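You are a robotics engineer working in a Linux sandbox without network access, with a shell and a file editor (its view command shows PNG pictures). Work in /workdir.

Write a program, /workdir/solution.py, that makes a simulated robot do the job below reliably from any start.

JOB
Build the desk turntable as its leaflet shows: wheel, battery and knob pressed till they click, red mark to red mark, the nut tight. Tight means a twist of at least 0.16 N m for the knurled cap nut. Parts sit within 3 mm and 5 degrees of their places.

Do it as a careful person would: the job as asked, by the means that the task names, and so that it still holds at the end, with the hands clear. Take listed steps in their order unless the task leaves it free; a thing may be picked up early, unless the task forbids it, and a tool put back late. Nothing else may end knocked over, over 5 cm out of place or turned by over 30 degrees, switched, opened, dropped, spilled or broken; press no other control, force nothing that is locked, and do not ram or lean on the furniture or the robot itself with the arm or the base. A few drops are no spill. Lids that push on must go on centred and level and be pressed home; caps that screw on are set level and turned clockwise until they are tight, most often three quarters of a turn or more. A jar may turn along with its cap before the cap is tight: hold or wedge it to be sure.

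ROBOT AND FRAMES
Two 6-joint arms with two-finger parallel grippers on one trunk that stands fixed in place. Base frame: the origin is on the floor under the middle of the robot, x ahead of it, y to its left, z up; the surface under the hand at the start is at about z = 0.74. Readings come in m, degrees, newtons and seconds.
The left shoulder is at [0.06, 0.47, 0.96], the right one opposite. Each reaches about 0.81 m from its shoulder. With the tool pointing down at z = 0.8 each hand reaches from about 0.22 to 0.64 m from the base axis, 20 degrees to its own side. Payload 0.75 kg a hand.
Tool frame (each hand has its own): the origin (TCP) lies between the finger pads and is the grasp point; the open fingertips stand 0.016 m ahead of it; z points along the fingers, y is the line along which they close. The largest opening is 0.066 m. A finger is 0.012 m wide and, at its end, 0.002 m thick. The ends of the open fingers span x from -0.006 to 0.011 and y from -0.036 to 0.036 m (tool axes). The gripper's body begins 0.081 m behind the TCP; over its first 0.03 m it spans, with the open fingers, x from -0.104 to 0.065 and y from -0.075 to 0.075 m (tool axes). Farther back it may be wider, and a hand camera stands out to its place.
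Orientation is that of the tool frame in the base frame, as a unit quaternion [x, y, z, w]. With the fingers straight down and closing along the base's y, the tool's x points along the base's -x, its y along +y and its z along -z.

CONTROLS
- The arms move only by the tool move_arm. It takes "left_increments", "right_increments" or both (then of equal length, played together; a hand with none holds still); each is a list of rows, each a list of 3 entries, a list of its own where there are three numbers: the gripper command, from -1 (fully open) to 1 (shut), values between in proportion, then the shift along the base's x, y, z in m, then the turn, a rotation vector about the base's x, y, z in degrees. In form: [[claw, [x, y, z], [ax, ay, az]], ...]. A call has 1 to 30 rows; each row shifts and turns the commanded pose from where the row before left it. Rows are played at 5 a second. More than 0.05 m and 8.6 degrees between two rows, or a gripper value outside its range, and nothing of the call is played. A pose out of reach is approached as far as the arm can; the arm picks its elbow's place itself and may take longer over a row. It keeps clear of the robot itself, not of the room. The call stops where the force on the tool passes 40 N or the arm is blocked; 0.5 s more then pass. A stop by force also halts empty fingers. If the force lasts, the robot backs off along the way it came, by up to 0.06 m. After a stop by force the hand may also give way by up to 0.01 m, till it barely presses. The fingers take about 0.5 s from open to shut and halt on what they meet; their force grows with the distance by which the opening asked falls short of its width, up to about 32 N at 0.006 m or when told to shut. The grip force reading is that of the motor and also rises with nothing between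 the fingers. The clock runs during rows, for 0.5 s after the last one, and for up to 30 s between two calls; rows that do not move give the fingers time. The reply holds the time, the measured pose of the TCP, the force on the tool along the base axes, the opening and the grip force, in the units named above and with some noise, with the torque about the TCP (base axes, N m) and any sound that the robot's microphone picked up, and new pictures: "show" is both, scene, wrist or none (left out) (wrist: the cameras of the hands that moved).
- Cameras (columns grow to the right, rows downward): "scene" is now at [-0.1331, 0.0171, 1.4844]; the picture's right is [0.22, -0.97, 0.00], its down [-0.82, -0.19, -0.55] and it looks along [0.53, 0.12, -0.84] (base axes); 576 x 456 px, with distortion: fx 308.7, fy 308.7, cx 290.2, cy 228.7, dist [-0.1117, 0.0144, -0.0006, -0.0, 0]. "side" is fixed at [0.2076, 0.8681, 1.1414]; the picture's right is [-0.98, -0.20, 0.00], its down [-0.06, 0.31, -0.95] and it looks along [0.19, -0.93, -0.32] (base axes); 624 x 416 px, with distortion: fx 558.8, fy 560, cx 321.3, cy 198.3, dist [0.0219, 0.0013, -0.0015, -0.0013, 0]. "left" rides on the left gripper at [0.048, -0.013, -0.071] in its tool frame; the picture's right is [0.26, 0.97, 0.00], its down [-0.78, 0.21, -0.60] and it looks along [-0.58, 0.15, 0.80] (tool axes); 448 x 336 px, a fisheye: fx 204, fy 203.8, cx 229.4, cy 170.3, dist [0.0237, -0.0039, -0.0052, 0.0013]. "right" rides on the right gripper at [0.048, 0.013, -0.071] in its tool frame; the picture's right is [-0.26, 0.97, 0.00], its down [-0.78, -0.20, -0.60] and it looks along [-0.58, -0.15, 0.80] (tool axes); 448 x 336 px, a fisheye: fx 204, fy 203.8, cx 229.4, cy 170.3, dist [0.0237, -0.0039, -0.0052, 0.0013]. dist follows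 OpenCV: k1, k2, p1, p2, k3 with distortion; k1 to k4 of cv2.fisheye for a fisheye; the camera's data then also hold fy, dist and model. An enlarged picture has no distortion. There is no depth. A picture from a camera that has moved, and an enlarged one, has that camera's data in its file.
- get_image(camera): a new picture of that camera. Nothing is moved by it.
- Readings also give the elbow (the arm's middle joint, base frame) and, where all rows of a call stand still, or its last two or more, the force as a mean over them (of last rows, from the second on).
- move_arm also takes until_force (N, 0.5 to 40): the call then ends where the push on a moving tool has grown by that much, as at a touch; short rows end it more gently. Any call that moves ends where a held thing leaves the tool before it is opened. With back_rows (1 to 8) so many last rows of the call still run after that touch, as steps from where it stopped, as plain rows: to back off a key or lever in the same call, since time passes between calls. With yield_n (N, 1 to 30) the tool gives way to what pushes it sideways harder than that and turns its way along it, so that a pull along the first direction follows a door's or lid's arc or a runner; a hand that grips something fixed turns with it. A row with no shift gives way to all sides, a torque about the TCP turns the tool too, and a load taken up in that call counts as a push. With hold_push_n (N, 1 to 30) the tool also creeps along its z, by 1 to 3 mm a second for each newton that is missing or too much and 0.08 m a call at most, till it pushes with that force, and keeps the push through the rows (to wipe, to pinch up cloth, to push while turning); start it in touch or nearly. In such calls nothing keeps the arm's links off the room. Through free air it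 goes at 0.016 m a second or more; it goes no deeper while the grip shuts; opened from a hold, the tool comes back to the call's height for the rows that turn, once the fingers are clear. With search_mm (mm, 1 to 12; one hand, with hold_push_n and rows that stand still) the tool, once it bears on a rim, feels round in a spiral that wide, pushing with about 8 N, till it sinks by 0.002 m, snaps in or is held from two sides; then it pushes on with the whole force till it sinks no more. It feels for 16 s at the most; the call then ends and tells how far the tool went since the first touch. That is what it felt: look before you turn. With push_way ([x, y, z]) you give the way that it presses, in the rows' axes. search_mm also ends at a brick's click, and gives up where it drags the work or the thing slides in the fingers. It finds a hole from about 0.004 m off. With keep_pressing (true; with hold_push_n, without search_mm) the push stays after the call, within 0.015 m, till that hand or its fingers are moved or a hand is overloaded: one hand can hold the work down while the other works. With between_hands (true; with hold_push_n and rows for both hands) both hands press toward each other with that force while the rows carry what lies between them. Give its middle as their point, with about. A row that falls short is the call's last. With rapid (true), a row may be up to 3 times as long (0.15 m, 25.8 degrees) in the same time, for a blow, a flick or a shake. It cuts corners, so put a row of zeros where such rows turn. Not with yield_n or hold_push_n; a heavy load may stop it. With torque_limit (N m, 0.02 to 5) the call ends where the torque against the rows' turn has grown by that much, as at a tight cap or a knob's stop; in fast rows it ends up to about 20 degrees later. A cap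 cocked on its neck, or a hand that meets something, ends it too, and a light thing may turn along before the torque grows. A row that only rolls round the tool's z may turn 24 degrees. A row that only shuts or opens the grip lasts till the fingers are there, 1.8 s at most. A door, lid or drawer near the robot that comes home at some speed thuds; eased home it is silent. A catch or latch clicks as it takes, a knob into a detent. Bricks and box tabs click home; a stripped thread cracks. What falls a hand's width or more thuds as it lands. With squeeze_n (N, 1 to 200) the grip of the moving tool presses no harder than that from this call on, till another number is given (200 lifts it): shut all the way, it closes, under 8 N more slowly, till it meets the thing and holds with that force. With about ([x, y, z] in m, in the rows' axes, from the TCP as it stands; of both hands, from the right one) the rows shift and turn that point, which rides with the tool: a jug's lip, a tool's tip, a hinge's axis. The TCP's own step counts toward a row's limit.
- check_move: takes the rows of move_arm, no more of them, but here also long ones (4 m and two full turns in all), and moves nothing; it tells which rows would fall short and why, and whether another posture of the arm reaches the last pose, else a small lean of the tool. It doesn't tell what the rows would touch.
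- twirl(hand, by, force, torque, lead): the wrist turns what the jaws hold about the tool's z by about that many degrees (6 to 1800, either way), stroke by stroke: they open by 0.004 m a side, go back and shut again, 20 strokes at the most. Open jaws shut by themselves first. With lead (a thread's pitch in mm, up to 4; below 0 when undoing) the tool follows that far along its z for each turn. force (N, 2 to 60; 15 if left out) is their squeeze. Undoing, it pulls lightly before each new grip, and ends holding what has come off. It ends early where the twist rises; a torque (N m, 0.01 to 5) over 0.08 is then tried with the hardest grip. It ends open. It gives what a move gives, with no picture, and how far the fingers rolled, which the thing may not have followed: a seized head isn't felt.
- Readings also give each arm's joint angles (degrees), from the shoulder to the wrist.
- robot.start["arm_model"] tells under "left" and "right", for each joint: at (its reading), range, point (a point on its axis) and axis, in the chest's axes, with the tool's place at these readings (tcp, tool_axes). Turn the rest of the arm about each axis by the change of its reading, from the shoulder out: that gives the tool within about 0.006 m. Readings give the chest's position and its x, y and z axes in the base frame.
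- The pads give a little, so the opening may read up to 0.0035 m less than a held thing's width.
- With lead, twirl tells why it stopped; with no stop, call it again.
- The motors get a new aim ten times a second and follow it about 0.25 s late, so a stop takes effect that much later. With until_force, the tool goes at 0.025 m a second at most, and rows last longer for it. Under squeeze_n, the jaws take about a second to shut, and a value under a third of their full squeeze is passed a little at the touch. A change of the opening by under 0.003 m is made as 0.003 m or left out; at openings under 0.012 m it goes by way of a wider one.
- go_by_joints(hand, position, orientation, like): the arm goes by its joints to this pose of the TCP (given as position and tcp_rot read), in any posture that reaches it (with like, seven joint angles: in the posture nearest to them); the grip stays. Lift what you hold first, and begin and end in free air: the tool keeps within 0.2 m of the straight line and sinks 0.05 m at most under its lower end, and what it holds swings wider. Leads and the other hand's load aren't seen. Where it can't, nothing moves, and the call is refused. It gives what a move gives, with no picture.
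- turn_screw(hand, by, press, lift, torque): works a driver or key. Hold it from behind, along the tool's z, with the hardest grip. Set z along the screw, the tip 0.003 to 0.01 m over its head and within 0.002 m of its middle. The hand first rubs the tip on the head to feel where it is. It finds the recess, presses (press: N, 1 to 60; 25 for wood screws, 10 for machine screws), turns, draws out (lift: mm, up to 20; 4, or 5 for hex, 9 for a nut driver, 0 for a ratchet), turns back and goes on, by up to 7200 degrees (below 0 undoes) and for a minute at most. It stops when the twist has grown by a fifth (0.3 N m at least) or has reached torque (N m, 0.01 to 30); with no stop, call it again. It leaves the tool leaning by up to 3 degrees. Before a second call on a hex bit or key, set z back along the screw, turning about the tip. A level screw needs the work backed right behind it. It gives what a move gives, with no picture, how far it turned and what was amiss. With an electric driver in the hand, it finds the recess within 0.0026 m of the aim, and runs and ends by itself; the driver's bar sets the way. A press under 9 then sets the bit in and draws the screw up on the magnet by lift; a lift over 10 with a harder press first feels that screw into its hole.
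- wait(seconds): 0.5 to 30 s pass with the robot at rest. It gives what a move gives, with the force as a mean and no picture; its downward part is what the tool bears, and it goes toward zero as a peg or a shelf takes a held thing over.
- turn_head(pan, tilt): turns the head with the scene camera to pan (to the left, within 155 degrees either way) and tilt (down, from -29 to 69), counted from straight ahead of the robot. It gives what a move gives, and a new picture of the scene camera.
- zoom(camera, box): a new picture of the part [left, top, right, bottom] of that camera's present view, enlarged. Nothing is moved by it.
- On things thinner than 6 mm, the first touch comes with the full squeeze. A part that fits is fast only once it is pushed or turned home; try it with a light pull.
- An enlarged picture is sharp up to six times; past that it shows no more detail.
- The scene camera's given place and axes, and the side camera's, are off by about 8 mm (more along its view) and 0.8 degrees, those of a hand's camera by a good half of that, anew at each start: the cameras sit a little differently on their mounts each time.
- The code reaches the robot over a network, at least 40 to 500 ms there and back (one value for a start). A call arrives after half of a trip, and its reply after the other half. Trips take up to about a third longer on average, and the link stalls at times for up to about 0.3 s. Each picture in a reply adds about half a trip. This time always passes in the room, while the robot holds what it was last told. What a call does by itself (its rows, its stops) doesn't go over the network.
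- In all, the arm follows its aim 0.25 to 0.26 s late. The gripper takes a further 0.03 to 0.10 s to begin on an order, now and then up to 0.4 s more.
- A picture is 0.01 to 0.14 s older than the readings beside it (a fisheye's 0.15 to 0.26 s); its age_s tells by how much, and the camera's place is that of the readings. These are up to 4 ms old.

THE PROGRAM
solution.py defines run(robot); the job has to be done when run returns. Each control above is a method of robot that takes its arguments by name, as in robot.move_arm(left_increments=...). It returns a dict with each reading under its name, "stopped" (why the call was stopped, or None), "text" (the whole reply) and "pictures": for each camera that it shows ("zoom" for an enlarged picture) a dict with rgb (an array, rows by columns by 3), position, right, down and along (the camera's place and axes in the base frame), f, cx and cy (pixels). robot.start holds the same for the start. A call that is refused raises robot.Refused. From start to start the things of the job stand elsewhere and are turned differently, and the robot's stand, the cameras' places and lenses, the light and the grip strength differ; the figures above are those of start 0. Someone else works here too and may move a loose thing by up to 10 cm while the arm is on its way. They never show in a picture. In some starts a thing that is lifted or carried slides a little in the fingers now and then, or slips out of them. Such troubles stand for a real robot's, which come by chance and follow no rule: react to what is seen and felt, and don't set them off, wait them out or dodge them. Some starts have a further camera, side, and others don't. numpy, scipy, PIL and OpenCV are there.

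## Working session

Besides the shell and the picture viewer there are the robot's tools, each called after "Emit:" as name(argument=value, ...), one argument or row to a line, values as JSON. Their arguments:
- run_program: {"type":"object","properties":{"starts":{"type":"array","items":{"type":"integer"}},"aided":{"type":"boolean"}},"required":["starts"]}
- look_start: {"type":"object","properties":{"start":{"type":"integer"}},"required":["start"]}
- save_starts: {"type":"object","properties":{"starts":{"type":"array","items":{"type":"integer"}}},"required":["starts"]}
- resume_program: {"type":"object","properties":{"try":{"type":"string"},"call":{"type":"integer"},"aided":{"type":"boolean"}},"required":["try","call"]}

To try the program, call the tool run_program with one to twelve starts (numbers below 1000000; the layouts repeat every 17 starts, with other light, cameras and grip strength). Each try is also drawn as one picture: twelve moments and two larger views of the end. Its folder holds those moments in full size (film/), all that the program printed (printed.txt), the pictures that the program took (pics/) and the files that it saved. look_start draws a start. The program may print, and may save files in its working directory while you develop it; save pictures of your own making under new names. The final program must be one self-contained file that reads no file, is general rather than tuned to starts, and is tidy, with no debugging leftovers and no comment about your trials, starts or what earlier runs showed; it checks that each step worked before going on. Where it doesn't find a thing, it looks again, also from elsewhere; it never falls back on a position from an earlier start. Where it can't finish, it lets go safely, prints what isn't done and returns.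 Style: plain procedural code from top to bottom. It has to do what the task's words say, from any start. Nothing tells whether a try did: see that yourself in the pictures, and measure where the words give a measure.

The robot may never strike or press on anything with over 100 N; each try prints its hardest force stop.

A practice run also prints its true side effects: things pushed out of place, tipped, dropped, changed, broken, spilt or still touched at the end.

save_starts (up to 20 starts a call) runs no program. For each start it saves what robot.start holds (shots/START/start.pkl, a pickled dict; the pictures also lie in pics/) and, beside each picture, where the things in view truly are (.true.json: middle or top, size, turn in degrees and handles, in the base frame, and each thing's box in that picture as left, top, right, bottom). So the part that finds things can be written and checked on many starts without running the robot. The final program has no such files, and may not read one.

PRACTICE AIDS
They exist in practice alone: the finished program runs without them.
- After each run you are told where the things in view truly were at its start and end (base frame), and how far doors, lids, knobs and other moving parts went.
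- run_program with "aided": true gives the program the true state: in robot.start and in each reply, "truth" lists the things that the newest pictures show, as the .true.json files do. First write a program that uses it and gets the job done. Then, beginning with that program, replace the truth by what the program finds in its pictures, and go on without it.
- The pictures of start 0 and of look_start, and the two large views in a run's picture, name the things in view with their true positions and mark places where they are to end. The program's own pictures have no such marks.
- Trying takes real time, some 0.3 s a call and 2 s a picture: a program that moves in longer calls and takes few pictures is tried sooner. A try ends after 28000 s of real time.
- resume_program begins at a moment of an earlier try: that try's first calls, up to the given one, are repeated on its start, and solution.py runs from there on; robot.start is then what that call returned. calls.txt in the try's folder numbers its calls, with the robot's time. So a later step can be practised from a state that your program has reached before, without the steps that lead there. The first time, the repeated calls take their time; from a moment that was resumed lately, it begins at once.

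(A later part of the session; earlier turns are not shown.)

Emit:
run_program(
  starts=[74,72,78,81,68,70,73,75,76,79,82,83],
  aided=true,
)

```text
start 74: the program ran to its end; ended at 1005 s after 596 calls; force stops 0; side effects: none; picture: runs/027_start74/film.png
truly, at the start (base frame, m): turntable base middle [0.537, 0.007, 0.781], turned -89.0 degrees; roller middle [0.456, 0.242, 0.751], turned 17.0 degrees; roller middle [0.382, 0.248, 0.752], turned 151.0 degrees; roller middle [0.302, 0.188, 0.752], turned -103.0 degrees; brass bearing middle [0.413, -0.011, 0.754], turned -4.0 degrees; stepper motor middle [0.361, -0.223, 0.76], turned 15.0 degrees; dotted platter middle [0.532, -0.262, 0.755], turned -38.0 degrees; wheel guard middle [0.345, -0.112, 0.768], turned 85.0 degrees; drive wheel middle [0.401, 0.122, 0.747], turned 141.0 degrees; knurled cap nut middle [0.339, 0.018, 0.748], turned -88.0 degrees; battery pack middle [0.368, -0.319, 0.751], turned 42.0 degrees; speed knob middle [0.424, 0.041, 0.75], turned -110.0 degrees; roller holder middle [0.561, 0.201, 0.756], turned -88.0 degrees; green plug middle [0.405, -0.429, 0.745], turned 0.0 degrees; green plug middle [0.451, -0.429, 0.745], turned 0.0 degrees; white plug middle [0.346, -0.429, 0.746], turned 0.0 degrees
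truly, at the end (base frame, m): turntable base middle [0.364, 0.043, 0.781], turned -67.0 degrees; roller middle [0.316, 0.044, 0.77], turned 53.0 degrees; roller middle [0.328, 0.13, 0.77], turned 113.0 degrees; roller middle [0.396, 0.078, 0.77], turned -7.0 degrees; brass bearing middle [0.347, 0.084, 0.769], turned -91.0 degrees; stepper motor middle [0.38, 0.006, 0.768], turned 23.0 degrees; dotted platter middle [0.347, 0.084, 0.797], turned -24.0 degrees; wheel guard middle [0.383, -0.003, 0.783], turned -67.0 degrees; drive wheel middle [0.38, 0.006, 0.786], turned 63.0 degrees; knurled cap nut middle [0.347, 0.084, 0.82], turned 90.0 degrees; battery pack middle [0.425, -0.04, 0.763], turned -67.0 degrees; speed knob middle [0.358, -0.068, 0.765], turned -36.0 degrees; white plug middle [0.3, -0.429, 0.746], turned 0.0 degrees; white lead middle [0.323, -0.544, 0.743]; white plug middle [0.346, -0.429, 0.746], turned 0.0 degrees; green plug middle [0.405, -0.429, 0.745], turned 0.0 degrees
The turntable is built.
done 11 cpu 51 calls 596 t 1005.1 real 1131

start 72: the program ran to its end; ended at 688 s after 427 calls; force stops 0; side effects: none; picture: runs/027_start72/film.png
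truly, at the start (base frame, m): turntable base middle [0.566, 0.008, 0.781], turned -90.0 degrees; roller middle [0.61, 0.177, 0.764], turned 145.0 degrees; roller middle [0.493, 0.17, 0.764], turned 58.0 degrees; roller middle [0.44, 0.242, 0.752], turned -133.0 degrees; brass bearing middle [0.306, 0.173, 0.754], turned 122.0 degrees; stepper motor middle [0.349, 0.003, 0.76], turned -89.0 degrees; dotted platter middle [0.59, -0.273, 0.755], turned 101.0 degrees; wheel guard middle [0.423, -0.02, 0.768], turned -36.0 degrees; drive wheel middle [0.436, 0.097, 0.747], turned 172.0 degrees; knurled cap nut middle [0.405, -0.214, 0.748], turned 159.0 degrees; battery pack middle [0.445, -0.155, 0.751], turned 82.0 degrees; speed knob middle [0.317, -0.174, 0.75], turned -130.0 degrees; roller holder middle [0.523, 0.185, 0.756], turned -90.0 degrees; copper heat sink middle [0.458, 0.45, 0.757], turned -84.0 degrees; white plug middle [0.3, -0.429, 0.746], turned 0.0 degrees
truly, at the end (base frame, m): turntable base middle [0.364, 0.017, 0.781], turned -55.0 degrees; roller middle [0.389, 0.058, 0.77], turned -175.0 degrees; roller middle [0.317, 0.01, 0.77], turned -115.0 degrees; roller middle [0.31, 0.095, 0.77], turned 125.0 degrees; brass bearing middle [0.306, 0.173, 0.754], turned 122.0 degrees; stepper motor middle [0.164, -0.027, 0.06], turned -25.0 degrees; dotted platter middle [0.59, -0.273, 0.755], turned 101.0 degrees; wheel guard middle [0.325, -0.264, 0.768], turned -90.0 degrees; drive wheel middle [0.382, 0.217, 0.747], turned 155.0 degrees; knurled cap nut middle [0.405, -0.214, 0.748], turned 159.0 degrees; battery pack middle [0.445, -0.155, 0.751], turned 82.0 degrees; speed knob middle [0.476, -0.231, 0.75], turned -131.0 degrees; white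 plug middle [0.3, -0.429, 0.746], turned 0.0 degrees; white lead middle [0.323, -0.544, 0.743]; white plug middle [0.346, -0.429, 0.746], turned 0.0 degrees; green plug middle [0.405, -0.429, 0.745], turned 0.0 degrees
Not done: the motor is not fitted; the bearing is not fitted; the wheel is not fitted; the platter is not fitted; the nut is not fitted; the guard is not fitted; the knob is not fitted; the battery is not fitted.
done 3 cpu 143 calls 427 t 688.0 real 879

start 78: the program ran to its end; ended at 1114 s after 715 calls; force stops 0; side effects: none; picture: runs/027_start78/film.png
truly, at the start (base frame, m): turntable base middle [0.556, -0.02, 0.781], turned -88.0 degrees; roller middle [0.369, 0.202, 0.752], turned 79.0 degrees; roller middle [0.431, 0.194, 0.752], turned 90.0 degrees; roller middle [0.346, 0.063, 0.752], turned 177.0 degrees; brass bearing middle [0.28, 0.19, 0.754], turned -93.0 degrees; stepper motor middle [0.535, 0.241, 0.76], turned -61.0 degrees; dotted platter middle [0.54, -0.269, 0.755], turned -141.0 degrees; wheel guard middle [0.353, -0.173, 0.768], turned 54.0 degrees; drive wheel middle [0.399, 0.128, 0.747], turned 134.0 degrees; knurled cap nut middle [0.411, -0.014, 0.748], turned -10.0 degrees; battery pack middle [0.394, -0.256, 0.751], turned -164.0 degrees; speed knob middle [0.444, -0.094, 0.75], turned 74.0 degrees; roller holder middle [0.535, 0.175, 0.756], turned -90.0 degrees; white plug middle [0.3, -0.429, 0.746], turned 0.0 degrees; white plug middle [0.346, -0.429, 0.746], turned 0.0 degrees; copper heat sink middle [0.458, 0.45, 0.757], turned -84.0 degrees
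truly, at the end (base frame, m): turntable base middle [0.355, -0.085, 0.781], turned -72.0 degrees; roller middle [0.391, -0.052, 0.77], turned -12.0 degrees; roller middle [0.307, -0.079, 0.77], turned 48.0 degrees; roller middle [0.326, 0.006, 0.77], turned 108.0 degrees; brass bearing middle [0.28, 0.19, 0.754], turned -93.0 degrees; stepper motor middle [0.335, -0.092, 0.769], turned 16.0 degrees; dotted platter middle [0.54, -0.269, 0.755], turned -141.0 degrees; wheel guard middle [0.325, -0.288, 0.768], turned -60.0 degrees; drive wheel middle [0.399, 0.128, 0.747], turned 134.0 degrees; knurled cap nut middle [0.444, -0.317, 0.748], turned 7.0 degrees; battery pack middle [0.394, -0.256, 0.751], turned -164.0 degrees; speed knob middle [0.278, -0.257, 0.75], turned 179.0 degrees; white plug middle [0.3, -0.429, 0.746], turned 0.0 degrees; white plug middle [0.346, -0.429, 0.746], turned 0.0 degrees; white lead middle [0.323, -0.543, 0.743]; green plug middle [0.405, -0.429, 0.745], turned 0.0 degrees
Not done: the motor is not fitted; the bearing is not fitted; the wheel is not fitted; the platter is not fitted; the nut is not fitted; the guard is not fitted; the knob is not fitted; the battery is not fitted.
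done 3 cpu 154 calls 715 t 1113.8 real 1205

start 81: the program ran to its end; ended at 955 s after 522 calls; force stops 0; side effects: none; picture: runs/027_start81/film.png
truly, at the start (base frame, m): turntable base middle [0.551, -0.027, 0.781], turned -81.0 degrees; roller middle [0.309, 0.129, 0.752], turned -130.0 degrees; roller middle [0.62, 0.216, 0.751], turned -122.0 degrees; roller middle [0.53, 0.11, 0.752], turned 45.0 degrees; brass bearing middle [0.33, 0.221, 0.754], turned -108.0 degrees; stepper motor middle [0.361, -0.11, 0.76], turned 180.0 degrees; dotted platter middle [0.535, -0.286, 0.755], turned 139.0 degrees; wheel guard middle [0.364, -0.226, 0.768], turned -67.0 degrees; drive wheel middle [0.338, 0.019, 0.747], turned 2.0 degrees; knurled cap nut middle [0.4, -0.054, 0.748], turned 78.0 degrees; battery pack middle [0.411, 0.08, 0.751], turned 31.0 degrees; speed knob middle [0.285, -0.187, 0.75], turned -84.0 degrees; roller holder middle [0.562, 0.176, 0.756], turned -105.0 degrees; white plug middle [0.346, -0.429, 0.746], turned 0.0 degrees; white plug middle [0.3, -0.429, 0.746], turned 0.0 degrees; green plug middle [0.405, -0.429, 0.745], turned 0.0 degrees
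truly, at the end (base frame, m): turntable base middle [0.372, 0.001, 0.781], turned -66.0 degrees; roller middle [0.404, 0.037, 0.77], turned 174.0 degrees; roller middle [0.324, 0.001, 0.77], turned 54.0 degrees; roller middle [0.333, 0.087, 0.77], turned 114.0 degrees; brass bearing middle [0.353, 0.042, 0.769], turned -93.0 degrees; stepper motor middle [0.388, -0.036, 0.768], turned 114.0 degrees; dotted platter middle [0.353, 0.042, 0.797], turned 147.0 degrees; wheel guard middle [0.392, -0.045, 0.783], turned -66.0 degrees; drive wheel middle [0.388, -0.036, 0.786], turned 104.0 degrees; knurled cap nut middle [0.354, 0.042, 0.82], turned -93.0 degrees; battery pack middle [0.435, -0.081, 0.763], turned -66.0 degrees; speed knob middle [0.369, -0.11, 0.765], turned -59.0 degrees; white lead middle [0.323, -0.544, 0.743]; white plug middle [0.3, -0.429, 0.746], turned 0.0 degrees; white plug middle [0.346, -0.429, 0.746], turned 0.0 degrees; laser module middle [0.458, 0.52, 0.761], turned -90.0 degrees
The turntable is built.
done 11 cpu 66 calls 522 t 955.2 real 1078

start 68: the program ran to its end; ended at 1056 s after 622 calls; force stops 0; side effects: none; picture: runs/027_start68/film.png
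truly, at the start (base frame, m): turntable base middle [0.54, 0.07, 0.781], turned -92.0 degrees; roller middle [0.498, 0.353, 0.752], turned -3.0 degrees; roller middle [0.425, 0.349, 0.752], turned 26.0 degrees; roller middle [0.439, 0.22, 0.753], turned 10.0 degrees; brass bearing middle [0.367, 0.147, 0.754], turned -140.0 degrees; stepper motor middle [0.395, 0.082, 0.76], turned -71.0 degrees; dotted platter middle [0.503, -0.162, 0.755], turned -92.0 degrees; wheel guard middle [0.373, -0.143, 0.768], turned -143.0 degrees; drive wheel middle [0.315, -0.06, 0.747], turned 167.0 degrees; knurled cap nut middle [0.288, -0.01, 0.748], turned 14.0 degrees; battery pack middle [0.385, 0.009, 0.751], turned -29.0 degrees; speed knob middle [0.303, 0.171, 0.75], turned 161.0 degrees; roller holder middle [0.485, 0.28, 0.756], turned -86.0 degrees; white plug middle [0.346, -0.329, 0.746], turned 0.0 degrees; white plug middle [0.3, -0.329, 0.746], turned 0.0 degrees; green plug middle [0.405, -0.329, 0.745], turned 0.0 degrees
truly, at the end (base frame, m): turntable base middle [0.366, 0.072, 0.781], turned -62.0 degrees; roller middle [0.322, 0.156, 0.77], turned -62.0 degrees; roller middle [0.394, 0.109, 0.77], turned -2.0 degrees; roller middle [0.318, 0.069, 0.77], turned -122.0 degrees; brass bearing middle [0.345, 0.111, 0.769], turned 148.0 degrees; stepper motor middle [0.384, 0.036, 0.768], turned 28.0 degrees; dotted platter middle [0.345, 0.112, 0.797], turned -66.0 degrees; wheel guard middle [0.389, 0.027, 0.783], turned -62.0 degrees; drive wheel middle [0.384, 0.036, 0.786], turned -133.0 degrees; knurled cap nut middle [0.345, 0.112, 0.82], turned 177.0 degrees; battery pack middle [0.434, -0.005, 0.763], turned -62.0 degrees; speed knob middle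 [0.37, -0.039, 0.765], turned 54.0 degrees; white lead middle [0.323, -0.444, 0.743]; blue plug middle [0.3, -0.584, 0.745], turned 0.0 degrees; blue plug middle [0.346, -0.584, 0.745], turned 0.0 degrees; copper heat sink middle [0.458, 0.55, 0.757], turned -84.0 degrees
The turntable is built.
done 11 cpu 85 calls 622 t 1055.8 real 1258

start 70: the program ran to its end; ended at 1149 s after 621 calls; force stops 0; side effects: none; picture: runs/027_start70/film.png
truly, at the start (base frame, m): turntable base middle [0.534, -0.006, 0.781], turned -105.0 degrees; roller middle [0.337, 0.104, 0.752], turned 78.0 degrees; roller middle [0.295, 0.096, 0.752], turned -108.0 degrees; roller middle [0.54, 0.245, 0.752], turned 138.0 degrees; brass bearing middle [0.374, 0.176, 0.754], turned 161.0 degrees; stepper motor middle [0.311, 0.219, 0.76], turned 100.0 degrees; dotted platter middle [0.576, -0.263, 0.755], turned -81.0 degrees; wheel guard middle [0.339, -0.088, 0.768], turned -102.0 degrees; drive wheel middle [0.35, 0.035, 0.747], turned 95.0 degrees; knurled cap nut middle [0.3, -0.258, 0.748], turned -19.0 degrees; battery pack middle [0.444, -0.284, 0.751], turned 27.0 degrees; speed knob middle [0.38, -0.163, 0.75], turned -127.0 degrees; roller holder middle [0.525, 0.201, 0.756], turned -90.0 degrees; white plug middle [0.3, -0.429, 0.746], turned 0.0 degrees; white plug middle [0.346, -0.429, 0.746], turned 0.0 degrees; green plug middle [0.405, -0.429, 0.745], turned 0.0 degrees
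truly, at the end (base frame, m): turntable base middle [0.35, 0.033, 0.781], turned -97.0 degrees; roller middle [0.395, 0.048, 0.77], turned 143.0 degrees; roller middle [0.36, 0.127, 0.77], turned -96.0 degrees; roller middle [0.309, 0.058, 0.77], turned 24.0 degrees; brass bearing middle [0.355, 0.078, 0.769], turned 155.0 degrees; stepper motor middle [0.345, -0.007, 0.768], turned 84.0 degrees; dotted platter middle [0.355, 0.078, 0.797], turned -96.0 degrees; wheel guard middle [0.344, -0.017, 0.783], turned -96.0 degrees; drive wheel middle [0.345, -0.007, 0.786], turned -5.0 degrees; knurled cap nut middle [0.355, 0.078, 0.82], turned -79.0 degrees; battery pack middle [0.363, -0.07, 0.764], turned -97.0 degrees; speed knob middle [0.291, -0.061, 0.765], turned -93.0 degrees; white plug middle [0.3, -0.429, 0.746], turned 0.0 degrees; white lead middle [0.323, -0.543, 0.743]; white plug middle [0.346, -0.429, 0.746], turned 0.0 degrees; green plug middle [0.405, -0.429, 0.745], turned 0.0 degrees
The turntable is built.
done 11 cpu 102 calls 621 t 1149.4 real 1294

start 73: the program ran to its end; ended at 984 s after 491 calls; force stops 0; side effects: none; picture: runs/027_start73/film.png
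truly, at the start (base frame, m): turntable base middle [0.517, 0.01, 0.781], turned -92.0 degrees; roller middle [0.369, 0.088, 0.752], turned -62.0 degrees; roller middle [0.628, -0.086, 0.752], turned -71.0 degrees; roller middle [0.561, 0.242, 0.752], turned 54.0 degrees; brass bearing middle [0.328, 0.219, 0.754], turned 115.0 degrees; stepper motor middle [0.644, -0.017, 0.76], turned 141.0 degrees; dotted platter middle [0.579, -0.27, 0.755], turned -167.0 degrees; wheel guard middle [0.328, -0.097, 0.768], turned -57.0 degrees; drive wheel middle [0.316, 0.118, 0.747], turned -159.0 degrees; knurled cap nut middle [0.307, 0.038, 0.748], turned 54.0 degrees; battery pack middle [0.351, -0.29, 0.751], turned 104.0 degrees; speed knob middle [0.329, -0.213, 0.75], turned 28.0 degrees; roller holder middle [0.523, 0.185, 0.756], turned -90.0 degrees
truly, at the end (base frame, m): turntable base middle [0.363, -0.131, 0.781], turned -85.0 degrees; roller middle [0.354, -0.036, 0.77], turned -85.0 degrees; roller middle [0.318, -0.116, 0.77], turned 35.0 degrees; roller middle [0.405, -0.108, 0.77], turned 155.0 degrees; brass bearing middle [0.359, -0.087, 0.769], turned 170.0 degrees; stepper motor middle [0.367, -0.171, 0.768], turned 96.0 degrees; dotted platter middle [0.359, -0.087, 0.797], turned -174.0 degrees; wheel guard middle [0.368, -0.181, 0.783], turned -85.0 degrees; drive wheel middle [0.367, -0.171, 0.786], turned -124.0 degrees; knurled cap nut middle [0.359, -0.087, 0.82], turned -107.0 degrees; battery pack middle [0.398, -0.229, 0.763], turned -85.0 degrees; speed knob middle [0.325, -0.236, 0.765], turned 37.0 degrees; white plug middle [0.3, -0.429, 0.746], turned 0.0 degrees; white lead middle [0.323, -0.544, 0.743]; white plug middle [0.346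, -0.429, 0.746], turned 0.0 degrees; green plug middle [0.405, -0.429, 0.745], turned 0.0 degrees
The turntable is built.
done 11 cpu 63 calls 491 t 984.0 real 1092

start 75: the program ran to its end; ended at 1000 s after 572 calls; force stops 0; side effects: none; picture: runs/027_start75/film.png
truly, at the start (base frame, m): turntable base middle [0.523, -0.015, 0.781], turned -90.0 degrees; roller middle [0.351, 0.059, 0.752], turned 175.0 degrees; roller middle [0.637, 0.11, 0.752], turned -12.0 degrees; roller middle [0.433, 0.226, 0.752], turned 32.0 degrees; brass bearing middle [0.321, 0.169, 0.754], turned -29.0 degrees; stepper motor middle [0.295, 0.049, 0.76], turned 33.0 degrees; dotted platter middle [0.526, -0.237, 0.755], turned 98.0 degrees; wheel guard middle [0.321, -0.032, 0.768], turned 36.0 degrees; drive wheel middle [0.375, 0.083, 0.747], turned 10.0 degrees; knurled cap nut middle [0.393, -0.049, 0.748], turned 64.0 degrees; battery pack middle [0.311, -0.347, 0.751], turned -171.0 degrees; speed knob middle [0.381, -0.232, 0.75], turned 90.0 degrees; roller holder middle [0.501, 0.182, 0.756], turned -87.0 degrees
truly, at the end (base frame, m): turntable base middle [0.366, 0.026, 0.781], turned -61.0 degrees; roller middle [0.32, 0.108, 0.77], turned 119.0 degrees; roller middle [0.395, 0.064, 0.77], turned -1.0 degrees; roller middle [0.319, 0.022, 0.77], turned 59.0 degrees; brass bearing middle [0.344, 0.065, 0.769], turned -31.0 degrees; stepper motor middle [0.385, -0.01, 0.768], turned 29.0 degrees; dotted platter middle [0.344, 0.065, 0.797], turned 105.0 degrees; wheel guard middle [0.39, -0.018, 0.783], turned -61.0 degrees; drive wheel middle [0.385, -0.01, 0.786], turned 9.0 degrees; knurled cap nut middle [0.344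, 0.065, 0.82], turned -41.0 degrees; battery pack middle [0.436, -0.05, 0.764], turned -61.0 degrees; speed knob middle [0.372, -0.085, 0.765], turned 151.0 degrees; white lead middle [0.323, -0.544, 0.743]; white plug middle [0.3, -0.429, 0.746], turned 0.0 degrees; white plug middle [0.346, -0.429, 0.746], turned 0.0 degrees; laser module middle [0.458, 0.52, 0.761], turned -90.0 degrees
The turntable is built.
done 11 cpu 80 calls 572 t 999.8 real 1140

start 76: the program ran to its end; ended at 1931 s after 966 calls; force stops 1, the hardest at 40 N; side effects: none; picture: runs/027_start76/film.png
truly, at the start (base frame, m): turntable base middle [0.544, -0.074, 0.781], turned -76.0 degrees; roller middle [0.36, 0.087, 0.752], turned -20.0 degrees; roller middle [0.382, 0.187, 0.752], turned -162.0 degrees; roller middle [0.608, 0.187, 0.752], turned 17.0 degrees; brass bearing middle [0.298, 0.164, 0.754], turned 25.0 degrees; stepper motor middle [0.379, -0.22, 0.76], turned -160.0 degrees; dotted platter middle [0.53, -0.316, 0.755], turned -167.0 degrees; wheel guard middle [0.366, -0.323, 0.768], turned 58.0 degrees; drive wheel middle [0.33, 0.108, 0.747], turned 134.0 degrees; knurled cap nut middle [0.343, 0.01, 0.748], turned 99.0 degrees; battery pack middle [0.382, -0.06, 0.751], turned 166.0 degrees; speed knob middle [0.383, -0.128, 0.75], turned -41.0 degrees; roller holder middle [0.523, 0.135, 0.756], turned -90.0 degrees; white plug middle [0.3, -0.479, 0.746], turned 0.0 degrees; white plug middle [0.346, -0.479, 0.746], turned 0.0 degrees; green plug middle [0.405, -0.479, 0.745], turned 0.0 degrees
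truly, at the end (base frame, m): turntable base middle [0.384, -0.085, 0.781], turned -49.0 degrees; roller middle [0.323, -0.013, 0.77], turned -49.0 degrees; roller middle [0.404, -0.042, 0.77], turned 11.0 degrees; roller middle [0.339, -0.097, 0.77], turned -109.0 degrees; brass bearing middle [0.355, -0.051, 0.769], turned 99.0 degrees; stepper motor middle [0.411, -0.115, 0.768], turned -139.0 degrees; dotted platter middle [0.355, -0.051, 0.797], turned -129.0 degrees; wheel guard middle [0.417, -0.123, 0.783], turned -50.0 degrees; drive wheel middle [0.411, -0.115, 0.786], turned 42.0 degrees; knurled cap nut middle [0.355, -0.051, 0.82], turned 161.0 degrees; battery pack middle [0.468, -0.144, 0.763], turned -50.0 degrees; speed knob middle [0.413, -0.192, 0.765], turned 20.0 degrees; white plug middle [0.3, -0.479, 0.746], turned 0.0 degrees; white plug middle [0.346, -0.479, 0.746], turned 0.0 degrees; green plug middle [0.405, -0.479, 0.745], turned 0.0 degrees; white lead middle [0.323, -0.594, 0.743]
The turntable is built.
done 11 cpu 83 calls 966 t 1930.4 real 2086

start 79: the program ran to its end; ended at 1483 s after 699 calls; force stops 0; side effects: none; picture: runs/027_start79/film.png
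truly, at the start (base frame, m): turntable base middle [0.56, -0.001, 0.781], turned -83.0 degrees; roller middle [0.66, 0.229, 0.751], turned 49.0 degrees; roller middle [0.317, 0.052, 0.752], turned 121.0 degrees; roller middle [0.331, 0.254, 0.752], turned 121.0 degrees; brass bearing middle [0.371, 0.198, 0.754], turned -178.0 degrees; stepper motor middle [0.392, -0.026, 0.76], turned 177.0 degrees; dotted platter middle [0.556, -0.26, 0.755], turned -98.0 degrees; wheel guard middle [0.416, -0.32, 0.768], turned -51.0 degrees; drive wheel middle [0.35, 0.15, 0.747], turned -5.0 degrees; knurled cap nut middle [0.439, 0.015, 0.748], turned -173.0 degrees; battery pack middle [0.302, -0.339, 0.751], turned -138.0 degrees; speed knob middle [0.385, -0.223, 0.75], turned -57.0 degrees; roller holder middle [0.531, 0.195, 0.756], turned -98.0 degrees; white plug middle [0.346, -0.429, 0.746], turned 0.0 degrees; white plug middle [0.3, -0.429, 0.746], turned 0.0 degrees; green plug middle [0.405, -0.429, 0.745], turned 0.0 degrees
truly, at the end (base frame, m): turntable base middle [0.364, -0.117, 0.781], turned -60.0 degrees; roller middle [0.317, -0.121, 0.77], turned -120.0 degrees; roller middle [0.316, -0.036, 0.77], turned 120.0 degrees; roller middle [0.391, -0.078, 0.77], turned 1.0 degrees; brass bearing middle [0.341, -0.078, 0.769], turned 116.0 degrees; stepper motor middle [0.385, -0.152, 0.768], turned 30.0 degrees; dotted platter middle [0.341, -0.079, 0.797], turned -76.0 degrees; wheel guard middle [0.39, -0.16, 0.783], turned -60.0 degrees; drive wheel middle [0.385, -0.152, 0.786], turned -78.0 degrees; knurled cap nut middle [0.341, -0.079, 0.82], turned -20.0 degrees; battery pack middle [0.436, -0.191, 0.763], turned -60.0 degrees; speed knob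 middle [0.374, -0.228, 0.765], turned -10.0 degrees; white lead middle [0.323, -0.544, 0.743]; white plug middle [0.3, -0.429, 0.746], turned 0.0 degrees; white plug middle [0.346, -0.429, 0.746], turned 0.0 degrees; green plug middle [0.405, -0.429, 0.745], turned 0.0 degrees
The turntable is built.
done 11 cpu 87 calls 699 t 1483.1 real 1572

start 82: the program ran to its end; ended at 891 s after 485 calls; force stops 0; side effects: none; picture: runs/027_start82/film.png
truly, at the start (base frame, m): turntable base middle [0.548, -0.017, 0.781], turned 76.0 degrees; roller middle [0.567, 0.248, 0.752], turned -123.0 degrees; roller middle [0.306, 0.104, 0.752], turned -148.0 degrees; roller middle [0.405, 0.185, 0.752], turned -100.0 degrees; brass bearing middle [0.313, 0.219, 0.754], turned -89.0 degrees; stepper motor middle [0.441, -0.233, 0.76], turned -85.0 degrees; dotted platter middle [0.59, -0.314, 0.755], turned 0.0 degrees; wheel guard middle [0.379, -0.167, 0.768], turned -86.0 degrees; drive wheel middle [0.377, 0.054, 0.747], turned 65.0 degrees; knurled cap nut middle [0.353, -0.252, 0.748], turned 175.0 degrees; battery pack middle [0.459, -0.316, 0.751], turned 111.0 degrees; speed knob middle [0.288, -0.006, 0.75], turned -20.0 degrees; roller holder middle [0.523, 0.185, 0.756], turned -90.0 degrees; green plug middle [0.405, -0.429, 0.745], turned 0.0 degrees; green plug middle [0.451, -0.429, 0.745], turned 0.0 degrees; white plug middle [0.346, -0.429, 0.746], turned 0.0 degrees
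truly, at the end (base frame, m): turntable base middle [0.338, 0.007, 0.781], turned 64.0 degrees; roller middle [0.291, 0.008, 0.77], turned 124.0 degrees; roller middle [0.296, -0.078, 0.77], turned -116.0 degrees; roller middle [0.369, -0.03, 0.77], turned 4.0 degrees; brass bearing middle [0.319, -0.033, 0.769], turned -39.0 degrees; stepper motor middle [0.356, 0.043, 0.768], turned -26.0 degrees; dotted platter middle [0.318, -0.033, 0.797], turned -26.0 degrees; wheel guard middle [0.36, 0.052, 0.783], turned 64.0 degrees; drive wheel middle [0.356, 0.043, 0.786], turned 64.0 degrees; knurled cap nut middle [0.319, -0.033, 0.82], turned 14.0 degrees; battery pack middle [0.36, 0.108, 0.763], turned 64.0 degrees; speed knob middle [0.425, 0.076, 0.766], turned 42.0 degrees; white plug middle [0.3, -0.429, 0.746], turned 0.0 degrees; white lead middle [0.323, -0.544, 0.743]; white plug middle [0.346, -0.429, 0.746], turned 0.0 degrees; laser module middle [0.458, 0.52, 0.761], turned -90.0 degrees
The turntable is built.
done 11 cpu 52 calls 485 t 890.5 real 1023

start 83: the program ran to its end; ended at 1123 s after 578 calls; force stops 0; side effects: none; picture: runs/027_start83/film.png
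truly, at the start (base frame, m): turntable base middle [0.473, 0.035, 0.781], turned -90.0 degrees; roller middle [0.347, 0.247, 0.752], turned -178.0 degrees; roller middle [0.585, 0.245, 0.752], turned -117.0 degrees; roller middle [0.522, 0.19, 0.751], turned -114.0 degrees; brass bearing middle [0.279, 0.056, 0.754], turned 26.0 degrees; stepper motor middle [0.332, 0.072, 0.76], turned 20.0 degrees; dotted platter middle [0.52, -0.213, 0.755], turned 32.0 degrees; wheel guard middle [0.27, 0.243, 0.768], turned 162.0 degrees; drive wheel middle [0.305, -0.035, 0.747], turned 70.0 degrees; knurled cap nut middle [0.378, -0.184, 0.748], turned -51.0 degrees; battery pack middle [0.319, -0.13, 0.751], turned -178.0 degrees; speed knob middle [0.314, -0.191, 0.75], turned -50.0 degrees; roller holder middle [0.473, 0.235, 0.756], turned -90.0 degrees; white plug middle [0.296, -0.379, 0.746], turned 0.0 degrees; green plug middle [0.355, -0.379, 0.745], turned 0.0 degrees; white plug middle [0.25, -0.379, 0.746], turned 0.0 degrees
truly, at the end (base frame, m): turntable base middle [0.358, 0.033, 0.781], turned -64.0 degrees; roller middle [0.316, 0.118, 0.77], turned 116.0 degrees; roller middle [0.311, 0.031, 0.77], turned -124.0 degrees; roller middle [0.389, 0.07, 0.77], turned 177.0 degrees; brass bearing middle [0.339, 0.073, 0.769], turned -20.0 degrees; stepper motor middle [0.376, -0.003, 0.768], turned 26.0 degrees; dotted platter middle [0.339, 0.073, 0.797], turned 42.0 degrees; wheel guard middle [0.381, -0.012, 0.783], turned -63.0 degrees; drive wheel middle [0.376, -0.003, 0.786], turned 45.0 degrees; knurled cap nut middle [0.339, 0.073, 0.82], turned -129.0 degrees; battery pack middle [0.425, -0.046, 0.763], turned -63.0 degrees; speed knob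 middle [0.36, -0.078, 0.765], turned -6.0 degrees; copper heat sink middle [0.408, 0.5, 0.757], turned -84.0 degrees; white lead middle [0.273, -0.494, 0.743]; laser module middle [0.408, 0.57, 0.761], turned -90.0 degrees; green lead middle [0.378, -0.494, 0.743]
The turntable is built.
done 11 cpu 87 calls 578 t 1122.9 real 1283
```

```bash
cd /workdir; grep -n "advance motor" runs/027_start72/log.txt | head; a=$(grep "advance motor" runs/027_start72/log.txt | tail -1 | cut -c2-5); W=230 ./lg 027_start72 $((a-22)) $((a+40)) | grep -v "^[0-9]* \(advance\|pick\|mount\|insert\|set_down\) *$" | head -70
```

```text
316:[ 268  437.7] advance motor 3
246 travel err[-1.4 1. -2. -0. 0. -0.1] F[ 0. -0.4 3. ]
247 inspect roller 3 -> 0.61 [[0.0, 0.8]] <287.1,225.5,752.0 t89.9 y-119>
248 glide err[ 0.6 -1.5 -0.8 -0.2 -0.3 0.3] F[1.6 0.7 2.1]
249 glide err[-1.2 0.3 -0.6 0.3 0.3 -0.3] F[ 1.7 -1.8 -4.4]
249 settle err[-1.2 0.3 -0.6 0.3 0.3 -0.3] F[ 1.7 -1.8 -4.4]
250 glide err[-1.5 0.2 -0.1 0. -0. -0. ] F[ 0.2 -0.8 3. ]
250 settle err[-1.5 0.2 -0.1 0. -0. -0. ] F[ 0.2 -0.8 3. ]
251 set_jaws 0 5 w22.3
251 pick -> {hand=left width=24 pick=<289.2,224.3,762.4 t0.1 y150> put=<314.5,8.1,781.3 t0.1 y64> place=None cost=0.02 pose=<287.1,225.5,751.4 t89.9 y-119>} 
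252 glide err[ 0.9 -0.5 -0.6 -0.3 -0.2 0.2] F[ 1.7 -1.9 -5.3]
253 travel err[ 0.8 0.4 0.5 0.1 -0. 0.2] F[ 0.8 -1.4 2.1]
253 mount 2
253 insert 2
254 find_held [[0.79]] [ 0.8 -0. 10.3] z[-57.3 -0. 0.3] w22.3
255 find_base <-20.0,-43.3,29.5 t90.0 y-60> -> . [[0.67]] <362.0,17.4,741.3 t0.3 y-56>
256 glide err[-0.7 0.2 0.2 0.2 -0.1 -0. ] F[ 0.8 -1.7 1.8]
257 glide err[-0. -0.6 0.5 -0.1 -0.1 -0.2] F[-3.4 7.3 -0.9]
257 settle err[-0. -0.6 0.5 -0.1 -0.1 -0.2] F[-3.4 7.3 -0.9]
258 glide err[-0.6 0.9 -1.1 -0. 0.2 -0.2] F[ 1.1 -1.4 1.9]
259 glide err[ 0.3 -1.3 1.6 -0.3 0.2 0.1] F[-2.1 3.1 4.2]
259 insert -> <314.8,8.9,781.4 t0.3 y64> 
261 press 4 err[ 0.6 0.3 0.1 -0.4 0.1 0.1] F[-0.3 -0.5 -0.3]
262 set_jaws 37.00 4 w37.4
263 glide err[-0.3 1.1 -2.1 0.2 0.3 0. ] F[-0.5 0.4 -3.9]
264 find_base <-20.0,-43.3,29.5 t90.0 y-60> -> . [[0.66]] <362.9,16.9,741.6 t0.2 y-56>
264 check_seat 2 -> (<316.1,9.6,771.1 t88.0 y-119> True) [[0.7]] [ 0.1 0.8 -0.2 -1.8 0.8 -0.1]
265 glide err[ 0.4 0.9 -2.1 0.1 0.1 0.2] F[-0.3 -0.7 -3.7]
268 survey missing []
268 plan motor -> {hand=right width=28 pick=<281.8,-19.9,768.8 t9.4 y-145> put=<386.6,-15.9,778.2 t7.4 y-146> place=None cost=0.61} 
268 advance motor 3
268 pick motor <385.6,-16.4,749.0 t0.2 y-56> None
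268 plan motor None -> {hand=right width=28 pick=<281.8,-19.9,768.8 t9.4 y-145> put=<386.6,-15.9,778.2 t7.4 y-146> place=None cost=0.61} 
269 travel err[ 0.3 -1.9 -2.7 -0.1 -0.2 -0.4] F[-0.2 -0.5 2.1]
270 inspect motor -> 0.88 [[0.68, 0.8]] <281.4,-20.1,740.3 t1.4 y34>
271 glide err[-0.8 1. -0.4 0.3 0.1 -0.1] F[-3. -3.5 3.1]
271 settle err[-0.8 1. -0.4 0.3 0.1 -0.1] F[-3. -3.5 3.1]
272 glide err[-0.3 -0.9 -0.6 -0.1 -0.1 -0.1] F[-0.3 -1.1 3.1]
272 settle err[-0.3 -0.9 -0.6 -0.1 -0.1 -0.1] F[-0.3 -1.1 3.1]
273 set_jaws 0 5 w27.0
273 pick -> {hand=right width=28 pick=<281.7,-19.9,768.7 t8.9 y-146> put=<386.6,-15.9,778.2 t7.4 y-146> place=None cost=0.61 pose=<281.4,-20.1,739.4 t1.4 y34>} 
274 glide err[-0.1 -1.2 -3.9 -0.2 -0. -0.3] F[ 1.9 3.3 -5.3]
275 heard thud
275 << move_arm stopped in row 7 (right hand): the held thing the tool; 
275 travel -> False err[-106.5 -9.8 99. -0.8 -1.2 -0.3] F[-1.3 -5. -1.4]
276 set_jaws 41.00 4 w41.2
277 glide err[ 0.2 -0.1 -4.5 -0.3 0.1 -0. ] F[ 1.2 -0.2 -5.1]
278 glide err[0.3 0.4 0.3 0.1 0. 0. ] F[1.7 2.9 0.8]
283 survey missing []
283 plan motor 
283 make_room motor <40.3,0.0,7.5 t0.0 y0>
284 travel err[-0.8 -0.9 -1.9 -0.1 0.1 -0.3] F[ 0.5 -1. 2.4]
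285 inspect motor [[0.76, 0.47]] None
285 make_room 
286 glide err[-1.2 -0.6 -3.7 -0.1 0.3 0.1] F[ 0.3 -0.4 -4.8]
291 survey missing []
291 plan motor 
291 make_room motor <40.3,0.0,7.5 t0.0 y0>
292 travel err[-0.9 -0.1 -0.9 -0.2 -0.1 -0.2] F[1.6 2.3 3.2]
293 inspect motor [[0.9, 0.4]] None
293 make_room 
294 glide err[-1.3 -1.2 -3.7 -0.2 0.2 -0.1] F[-0.1 -0.5 -5. ]
299 survey missing []
299 plan motor 
299 make_room motor <40.3,0.0,7.5 t0.0 y0>
300 travel err[-0.7 -0.5 -1.1 -0.1 -0.1 -0.3] F[1.6 0.6 2.7]
301 inspect motor [[0.89, 0.42]] None
301 make_room 
302 glide err[-0.5 -1. -3.9 -0.3 0.2 0. ] F[ 0.3 -0.9 -4.5]
306 survey missing []
306 plan motor 
```

```bash
cd /workdir; grep "advance motor" runs/027_start78/log.txt | cut -c1-50 | tr '\n' ' '; echo; a=$(grep "advance motor" runs/027_start78/log.txt | head -1 | cut -c2-5); W=200 ./lg 027_start78 $((a)) 9999 | grep -v "^[0-9]* \(advance\|pick\|mount\|insert\|set_down\) *$" | grep -v "^[0-9]* glide" | head -90
```

```text
[ 224  385.9] advance motor 3 [ 240  416.4] advance motor 3 [ 254  440.1] advance motor 3 [ 586  926.2] advance motor 3 
224 survey missing []
224 plan motor -> {hand=left width=28 pick=<531.8,241.5,769.2 t0.5 y119> put=<308.2,98.8,769.0 t0.0 y150> place=<306.0,100.0,740.0 t0.0 y60> cost=3.90} 
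224 advance motor 3
224 pick motor <368.5,-120.3,747.2 t0.3 y-72> None
224 plan motor None -> {hand=left width=28 pick=<531.8,241.5,769.2 t0.5 y119> put=<308.2,98.8,769.0 t0.0 y150> place=<306.0,100.0,740.0 t0.0 y60> cost=3.90} 
225 travel err[-1.4 -0.5 -1.8 0.1 -0. 0.1] F[ 1.6 -0.4 2. ]
226 inspect motor -> 1.49 [[0.78, 0.79]] <531.6,243.2,740.6 t2.0 y30>
228 settle err[-0.1 0.4 -0.6 -0.1 -0. 0.1] F[ 0.8 -1.7 -2.7]
229 settle err[ 0.1 0.1 -1. 0. 0.1 0.2] F[ 0.2 -0.1 2.2]
230 set_jaws 0 5 w26.9
230 pick -> {hand=left width=28 pick=<532.0,241.7,768.1 t2.0 y120> put=<308.2,98.8,769.0 t0.0 y150> place=<306.0,100.0,740.0 t0.0 y60> cost=3.90 pose=<531.6,243.2,739.1 t2.0 y30>} 
232 travel err[-1.4 1.6 -1.1 0.2 0.1 0.1] F[ 0.1 -1.5 1.6]
232 set_down <306.0,100.0,740.0 t0.0 y60>
233 find_held [[0.65]] [ 3. -0.1 27.1] z[ -0.4 0.6 -57.3] w26.9
235 set_jaws 41.00 4 w40.7
240 survey missing []
240 plan motor -> {hand=right width=28 pick=<305.8,99.6,769.3 t15.0 y-120> put=<368.0,-120.6,776.5 t15.3 y-162> place=None cost=0.90} 
240 advance motor 3
240 pick motor <368.5,-120.3,747.2 t0.3 y-72> None
240 plan motor None -> {hand=right width=28 pick=<305.8,99.6,769.3 t15.0 y-120> put=<368.0,-120.6,776.5 t15.3 y-162> place=None cost=0.90} 
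241 travel err[-0.4 0.2 -1.1 -0.2 0. -0.1] F[1. 2.4 3.1]
242 inspect motor -> 3.35 [[0.61, 0.77]] <305.6,98.5,742.4 t0.8 y60>
243 settle err[-1.4 -0.5 -1. 0. 0.2 -0.2] F[0.5 1.9 1.9]
244 settle err[-0.4 1. -0.3 0.1 0.1 0.3] F[ -4.3 -10.3 1.4]
245 set_jaws 0 5 w27.4
245 pick -> {hand=right width=28 pick=<305.8,98.4,768.3 t14.3 y-120> put=<368.0,-120.6,776.5 t15.3 y-162> place=None cost=0.90 pose=<305.6,98.5,739.0 t0.8 y60>} 
247 << move_arm stopped in row 5 (right hand): the held thing the tool; 
247 travel -> False err[-63.4 220.1 74.5 -0.3 0.9 42.1] F[-3.2 -9.6 -1.2]
248 set_jaws 41.00 4 w40.9
254 survey missing []
254 plan motor -> {hand=right width=28 pick=<296.2,93.6,768.8 t17.8 y-121> put=<364.1,-123.1,778.6 t15.1 y-163> place=None cost=0.57} 
254 advance motor 3
254 pick motor <364.4,-122.3,749.3 t1.2 y-72> None
254 plan motor None -> {hand=right width=28 pick=<296.2,93.6,768.8 t17.8 y-121> put=<364.1,-123.1,778.6 t15.1 y-163> place=None cost=0.57} 
255 travel err[-0.1 -2.2 -3.9 -0.4 0.3 -0.2] F[-1.9 -2.4 2.1]
256 inspect motor -> 3.66 [[0.71, 0.72]] <301.1,94.1,740.6 t2.1 y58>
257 settle err[-0.9 0.2 -1.5 0.2 0. 0.2] F[-3.9 -8.6 2.5]
258 settle err[ 0.1 0.9 0.2 -0.1 -0. 0.1] F[-1.6 -7.2 2.6]
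259 set_jaws 0 5 w26.9
259 pick -> {hand=right width=28 pick=<299.9,93.1,766.2 t17.0 y-122> put=<364.1,-123.1,778.6 t15.1 y-163> place=None cost=0.57 pose=<301.1,94.1,737.0 t2.1 y58>} 
261 << move_arm stopped in row 22 (right hand): the held thing the tool; 
261 travel -> False err[-0.3 -0.5 -0.6 -0.2 -0.1 -0. ] F[0.3 1.6 0. ]
262 set_jaws 41.00 4 w41.4
270 survey missing ['motor']
277 survey missing ['motor']
277 look_around 
278 travel err[ 1.9 1. -3.7 0.8 0.4 0.1] F[0.5 0.5 4.2]
281 travel err[ 1.7 -0.3 -2.9 0.3 0.3 0.1] F[-2.1 5.4 -0.7]
284 travel err[ 0.4 0.7 -4. 0.5 0.6 0.2] F[ 0.8 -1.3 3.6]
287 travel err[ 1.9 1.5 -2. 0.1 0.9 0.3] F[ 7.3 -4.8 -1.4]
293 travel err[-0.9 -1.4 -1.5 -0. -0.2 -0. ] F[0.6 0. 2.9]
295 travel err[-0. -0.8 -2.1 -0.1 0.2 -0.2] F[-2.4 -5.6 -0.9]
297 travel err[-1.3 0.7 -1.6 -0.1 0.3 -0. ] F[0.9 1.4 3.7]
300 travel err[-3.1 1.2 -0.5 -0.2 0.3 0.1] F[ 6.5 4.1 -0.7]
303 look_around 
303 audit 
304 travel err[-0.3 0.8 -2.3 0.2 0.1 -0. ] F[ 0.1 -1. 2.5]
305 find_base <40.3,0.0,7.5 t0.0 y0> -> . [[0.74]] <354.5,-82.5,739.4 t0.1 y-72>
305 check_seat 3 -> (None False) [[0.35]] 
308 travel err[-0.3 -0.8 -0.2 -0.2 0.3 -0.2] F[ 0. -0.3 3.9]
309 find_base <40.3,0.0,7.5 t0.0 y0> -> . [[0.74]] <354.7,-85.8,738.3 t0.4 y-72>
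309 check_seat 3 -> (None False) [[0.37]] 
309 audit 
317 survey missing ['motor']
323 survey missing ['motor']
323 look_around 
324 travel err[-1.4 1.7 -1.4 0.2 0.1 0.2] F[-0.1 -0.2 3.4]
327 travel err[-0.3 0.8 -1.8 -0. 0.1 0. ] F[-2.3 4.9 -0.4]
330 travel err[-1.3 0.4 -2. -0. 0. 0.1] F[ 1.1 -1.3 3.1]
332 travel err[-2.8 -0.3 0.2 -0.3 -0. 0.2] F[ 6.2 -4.3 -0.5]
340 travel err[ 0.4 -1. -1.1 -0.1 -0. -0.3] F[0.2 0.7 3.3]
342 travel err[-0.4 0.7 0.3 0.1 0.1 -0.2] F[-2.5 -6. -1.1]
344 travel err[-0.7 0.2 -2.4 -0. 0. 0.1] F[0.4 1.2 1.9]
347 travel err[-0.6 1. -1.2 -0.3 0.4 -0.2] F[ 6.6 4.8 -2.1]
350 look_around 
350 audit 
351 travel err[-1.4 0.7 -2.8 0.1 0.1 -0.1] F[-0.8 0.9 2.2]
352 find_base <40.3,0.0,7.5 t0.0 y0> -> . [[0.72]] <354.6,-82.4,739.6 t0.1 y-72>
352 check_seat 3 -> (<367.2,-124.0,761.4 t8.5 y-69> False) [[0.41]] [-1.7 1.3 14. -8.1 -2.5 2.2]
355 travel err[-0.9 -1.7 -1. 0. -0.1 -0. ] F[1.1 0. 3.5]
356 find_base <40.3,0.0,7.5 t0.0 y0> -> . [[0.75]] <354.4,-85.7,738.4 t0.4 y-72>
356 check_seat 3 -> (None False) [[0.38]] 
356 audit 
364 survey missing ['motor']
373 survey missing ['motor']
373 look_around 
374 travel err[-0.3 0.3 -0.9 -0. 0.2 0.1] F[-0.1 0.9 3.4]
377 travel err[-1.4 0.9 -0.2 0.1 0. -0. ] F[-2.1 6.1 -0.9]
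379 travel err[-1.9 0.5 -1.9 0.1 -0. -0.1] F[-1.9 2.3 1. ]
381 travel err[-1.9 -0.9 -0.3 -0.1 0. 0.3] F[ 7.1 -4.6 0.3]
```

```bash
cd /workdir; ls runs/027_start78/film | tr '\n' ' '; P=runs/027_start78/ov; ls $P | grep -E "^0(2[6-9]|30|58|59|60)" | tr '\n' ' '; ./mo 3 1 $P/0305_find_base.jpg $P/0309_find_base.jpg $(ls $P/027*survey.jpg | head -1)  $(ls $P/058[5-9]*inspect.jpg | head -1) runs/027_start72/ov/0285_inspect.jpg $(ls runs/027_start72/ov/028*survey.jpg | head -1)
```

```text
00_0s.png 01_38s.png 02_96s.png 03_145s.png 04_214s.png 05_311s.png 06_474s.png 07_616s.png 08_743s.png 09_832s.png 10_995s.png 11_1114s.png 0266_survey.jpg 0272_survey.jpg 0305_check_seat.jpg 0305_find_base.jpg 0309_check_seat.jpg 0309_find_base.jpg 0588_inspect.jpg 0591_survey.jpg 0599_survey.jpg 
```

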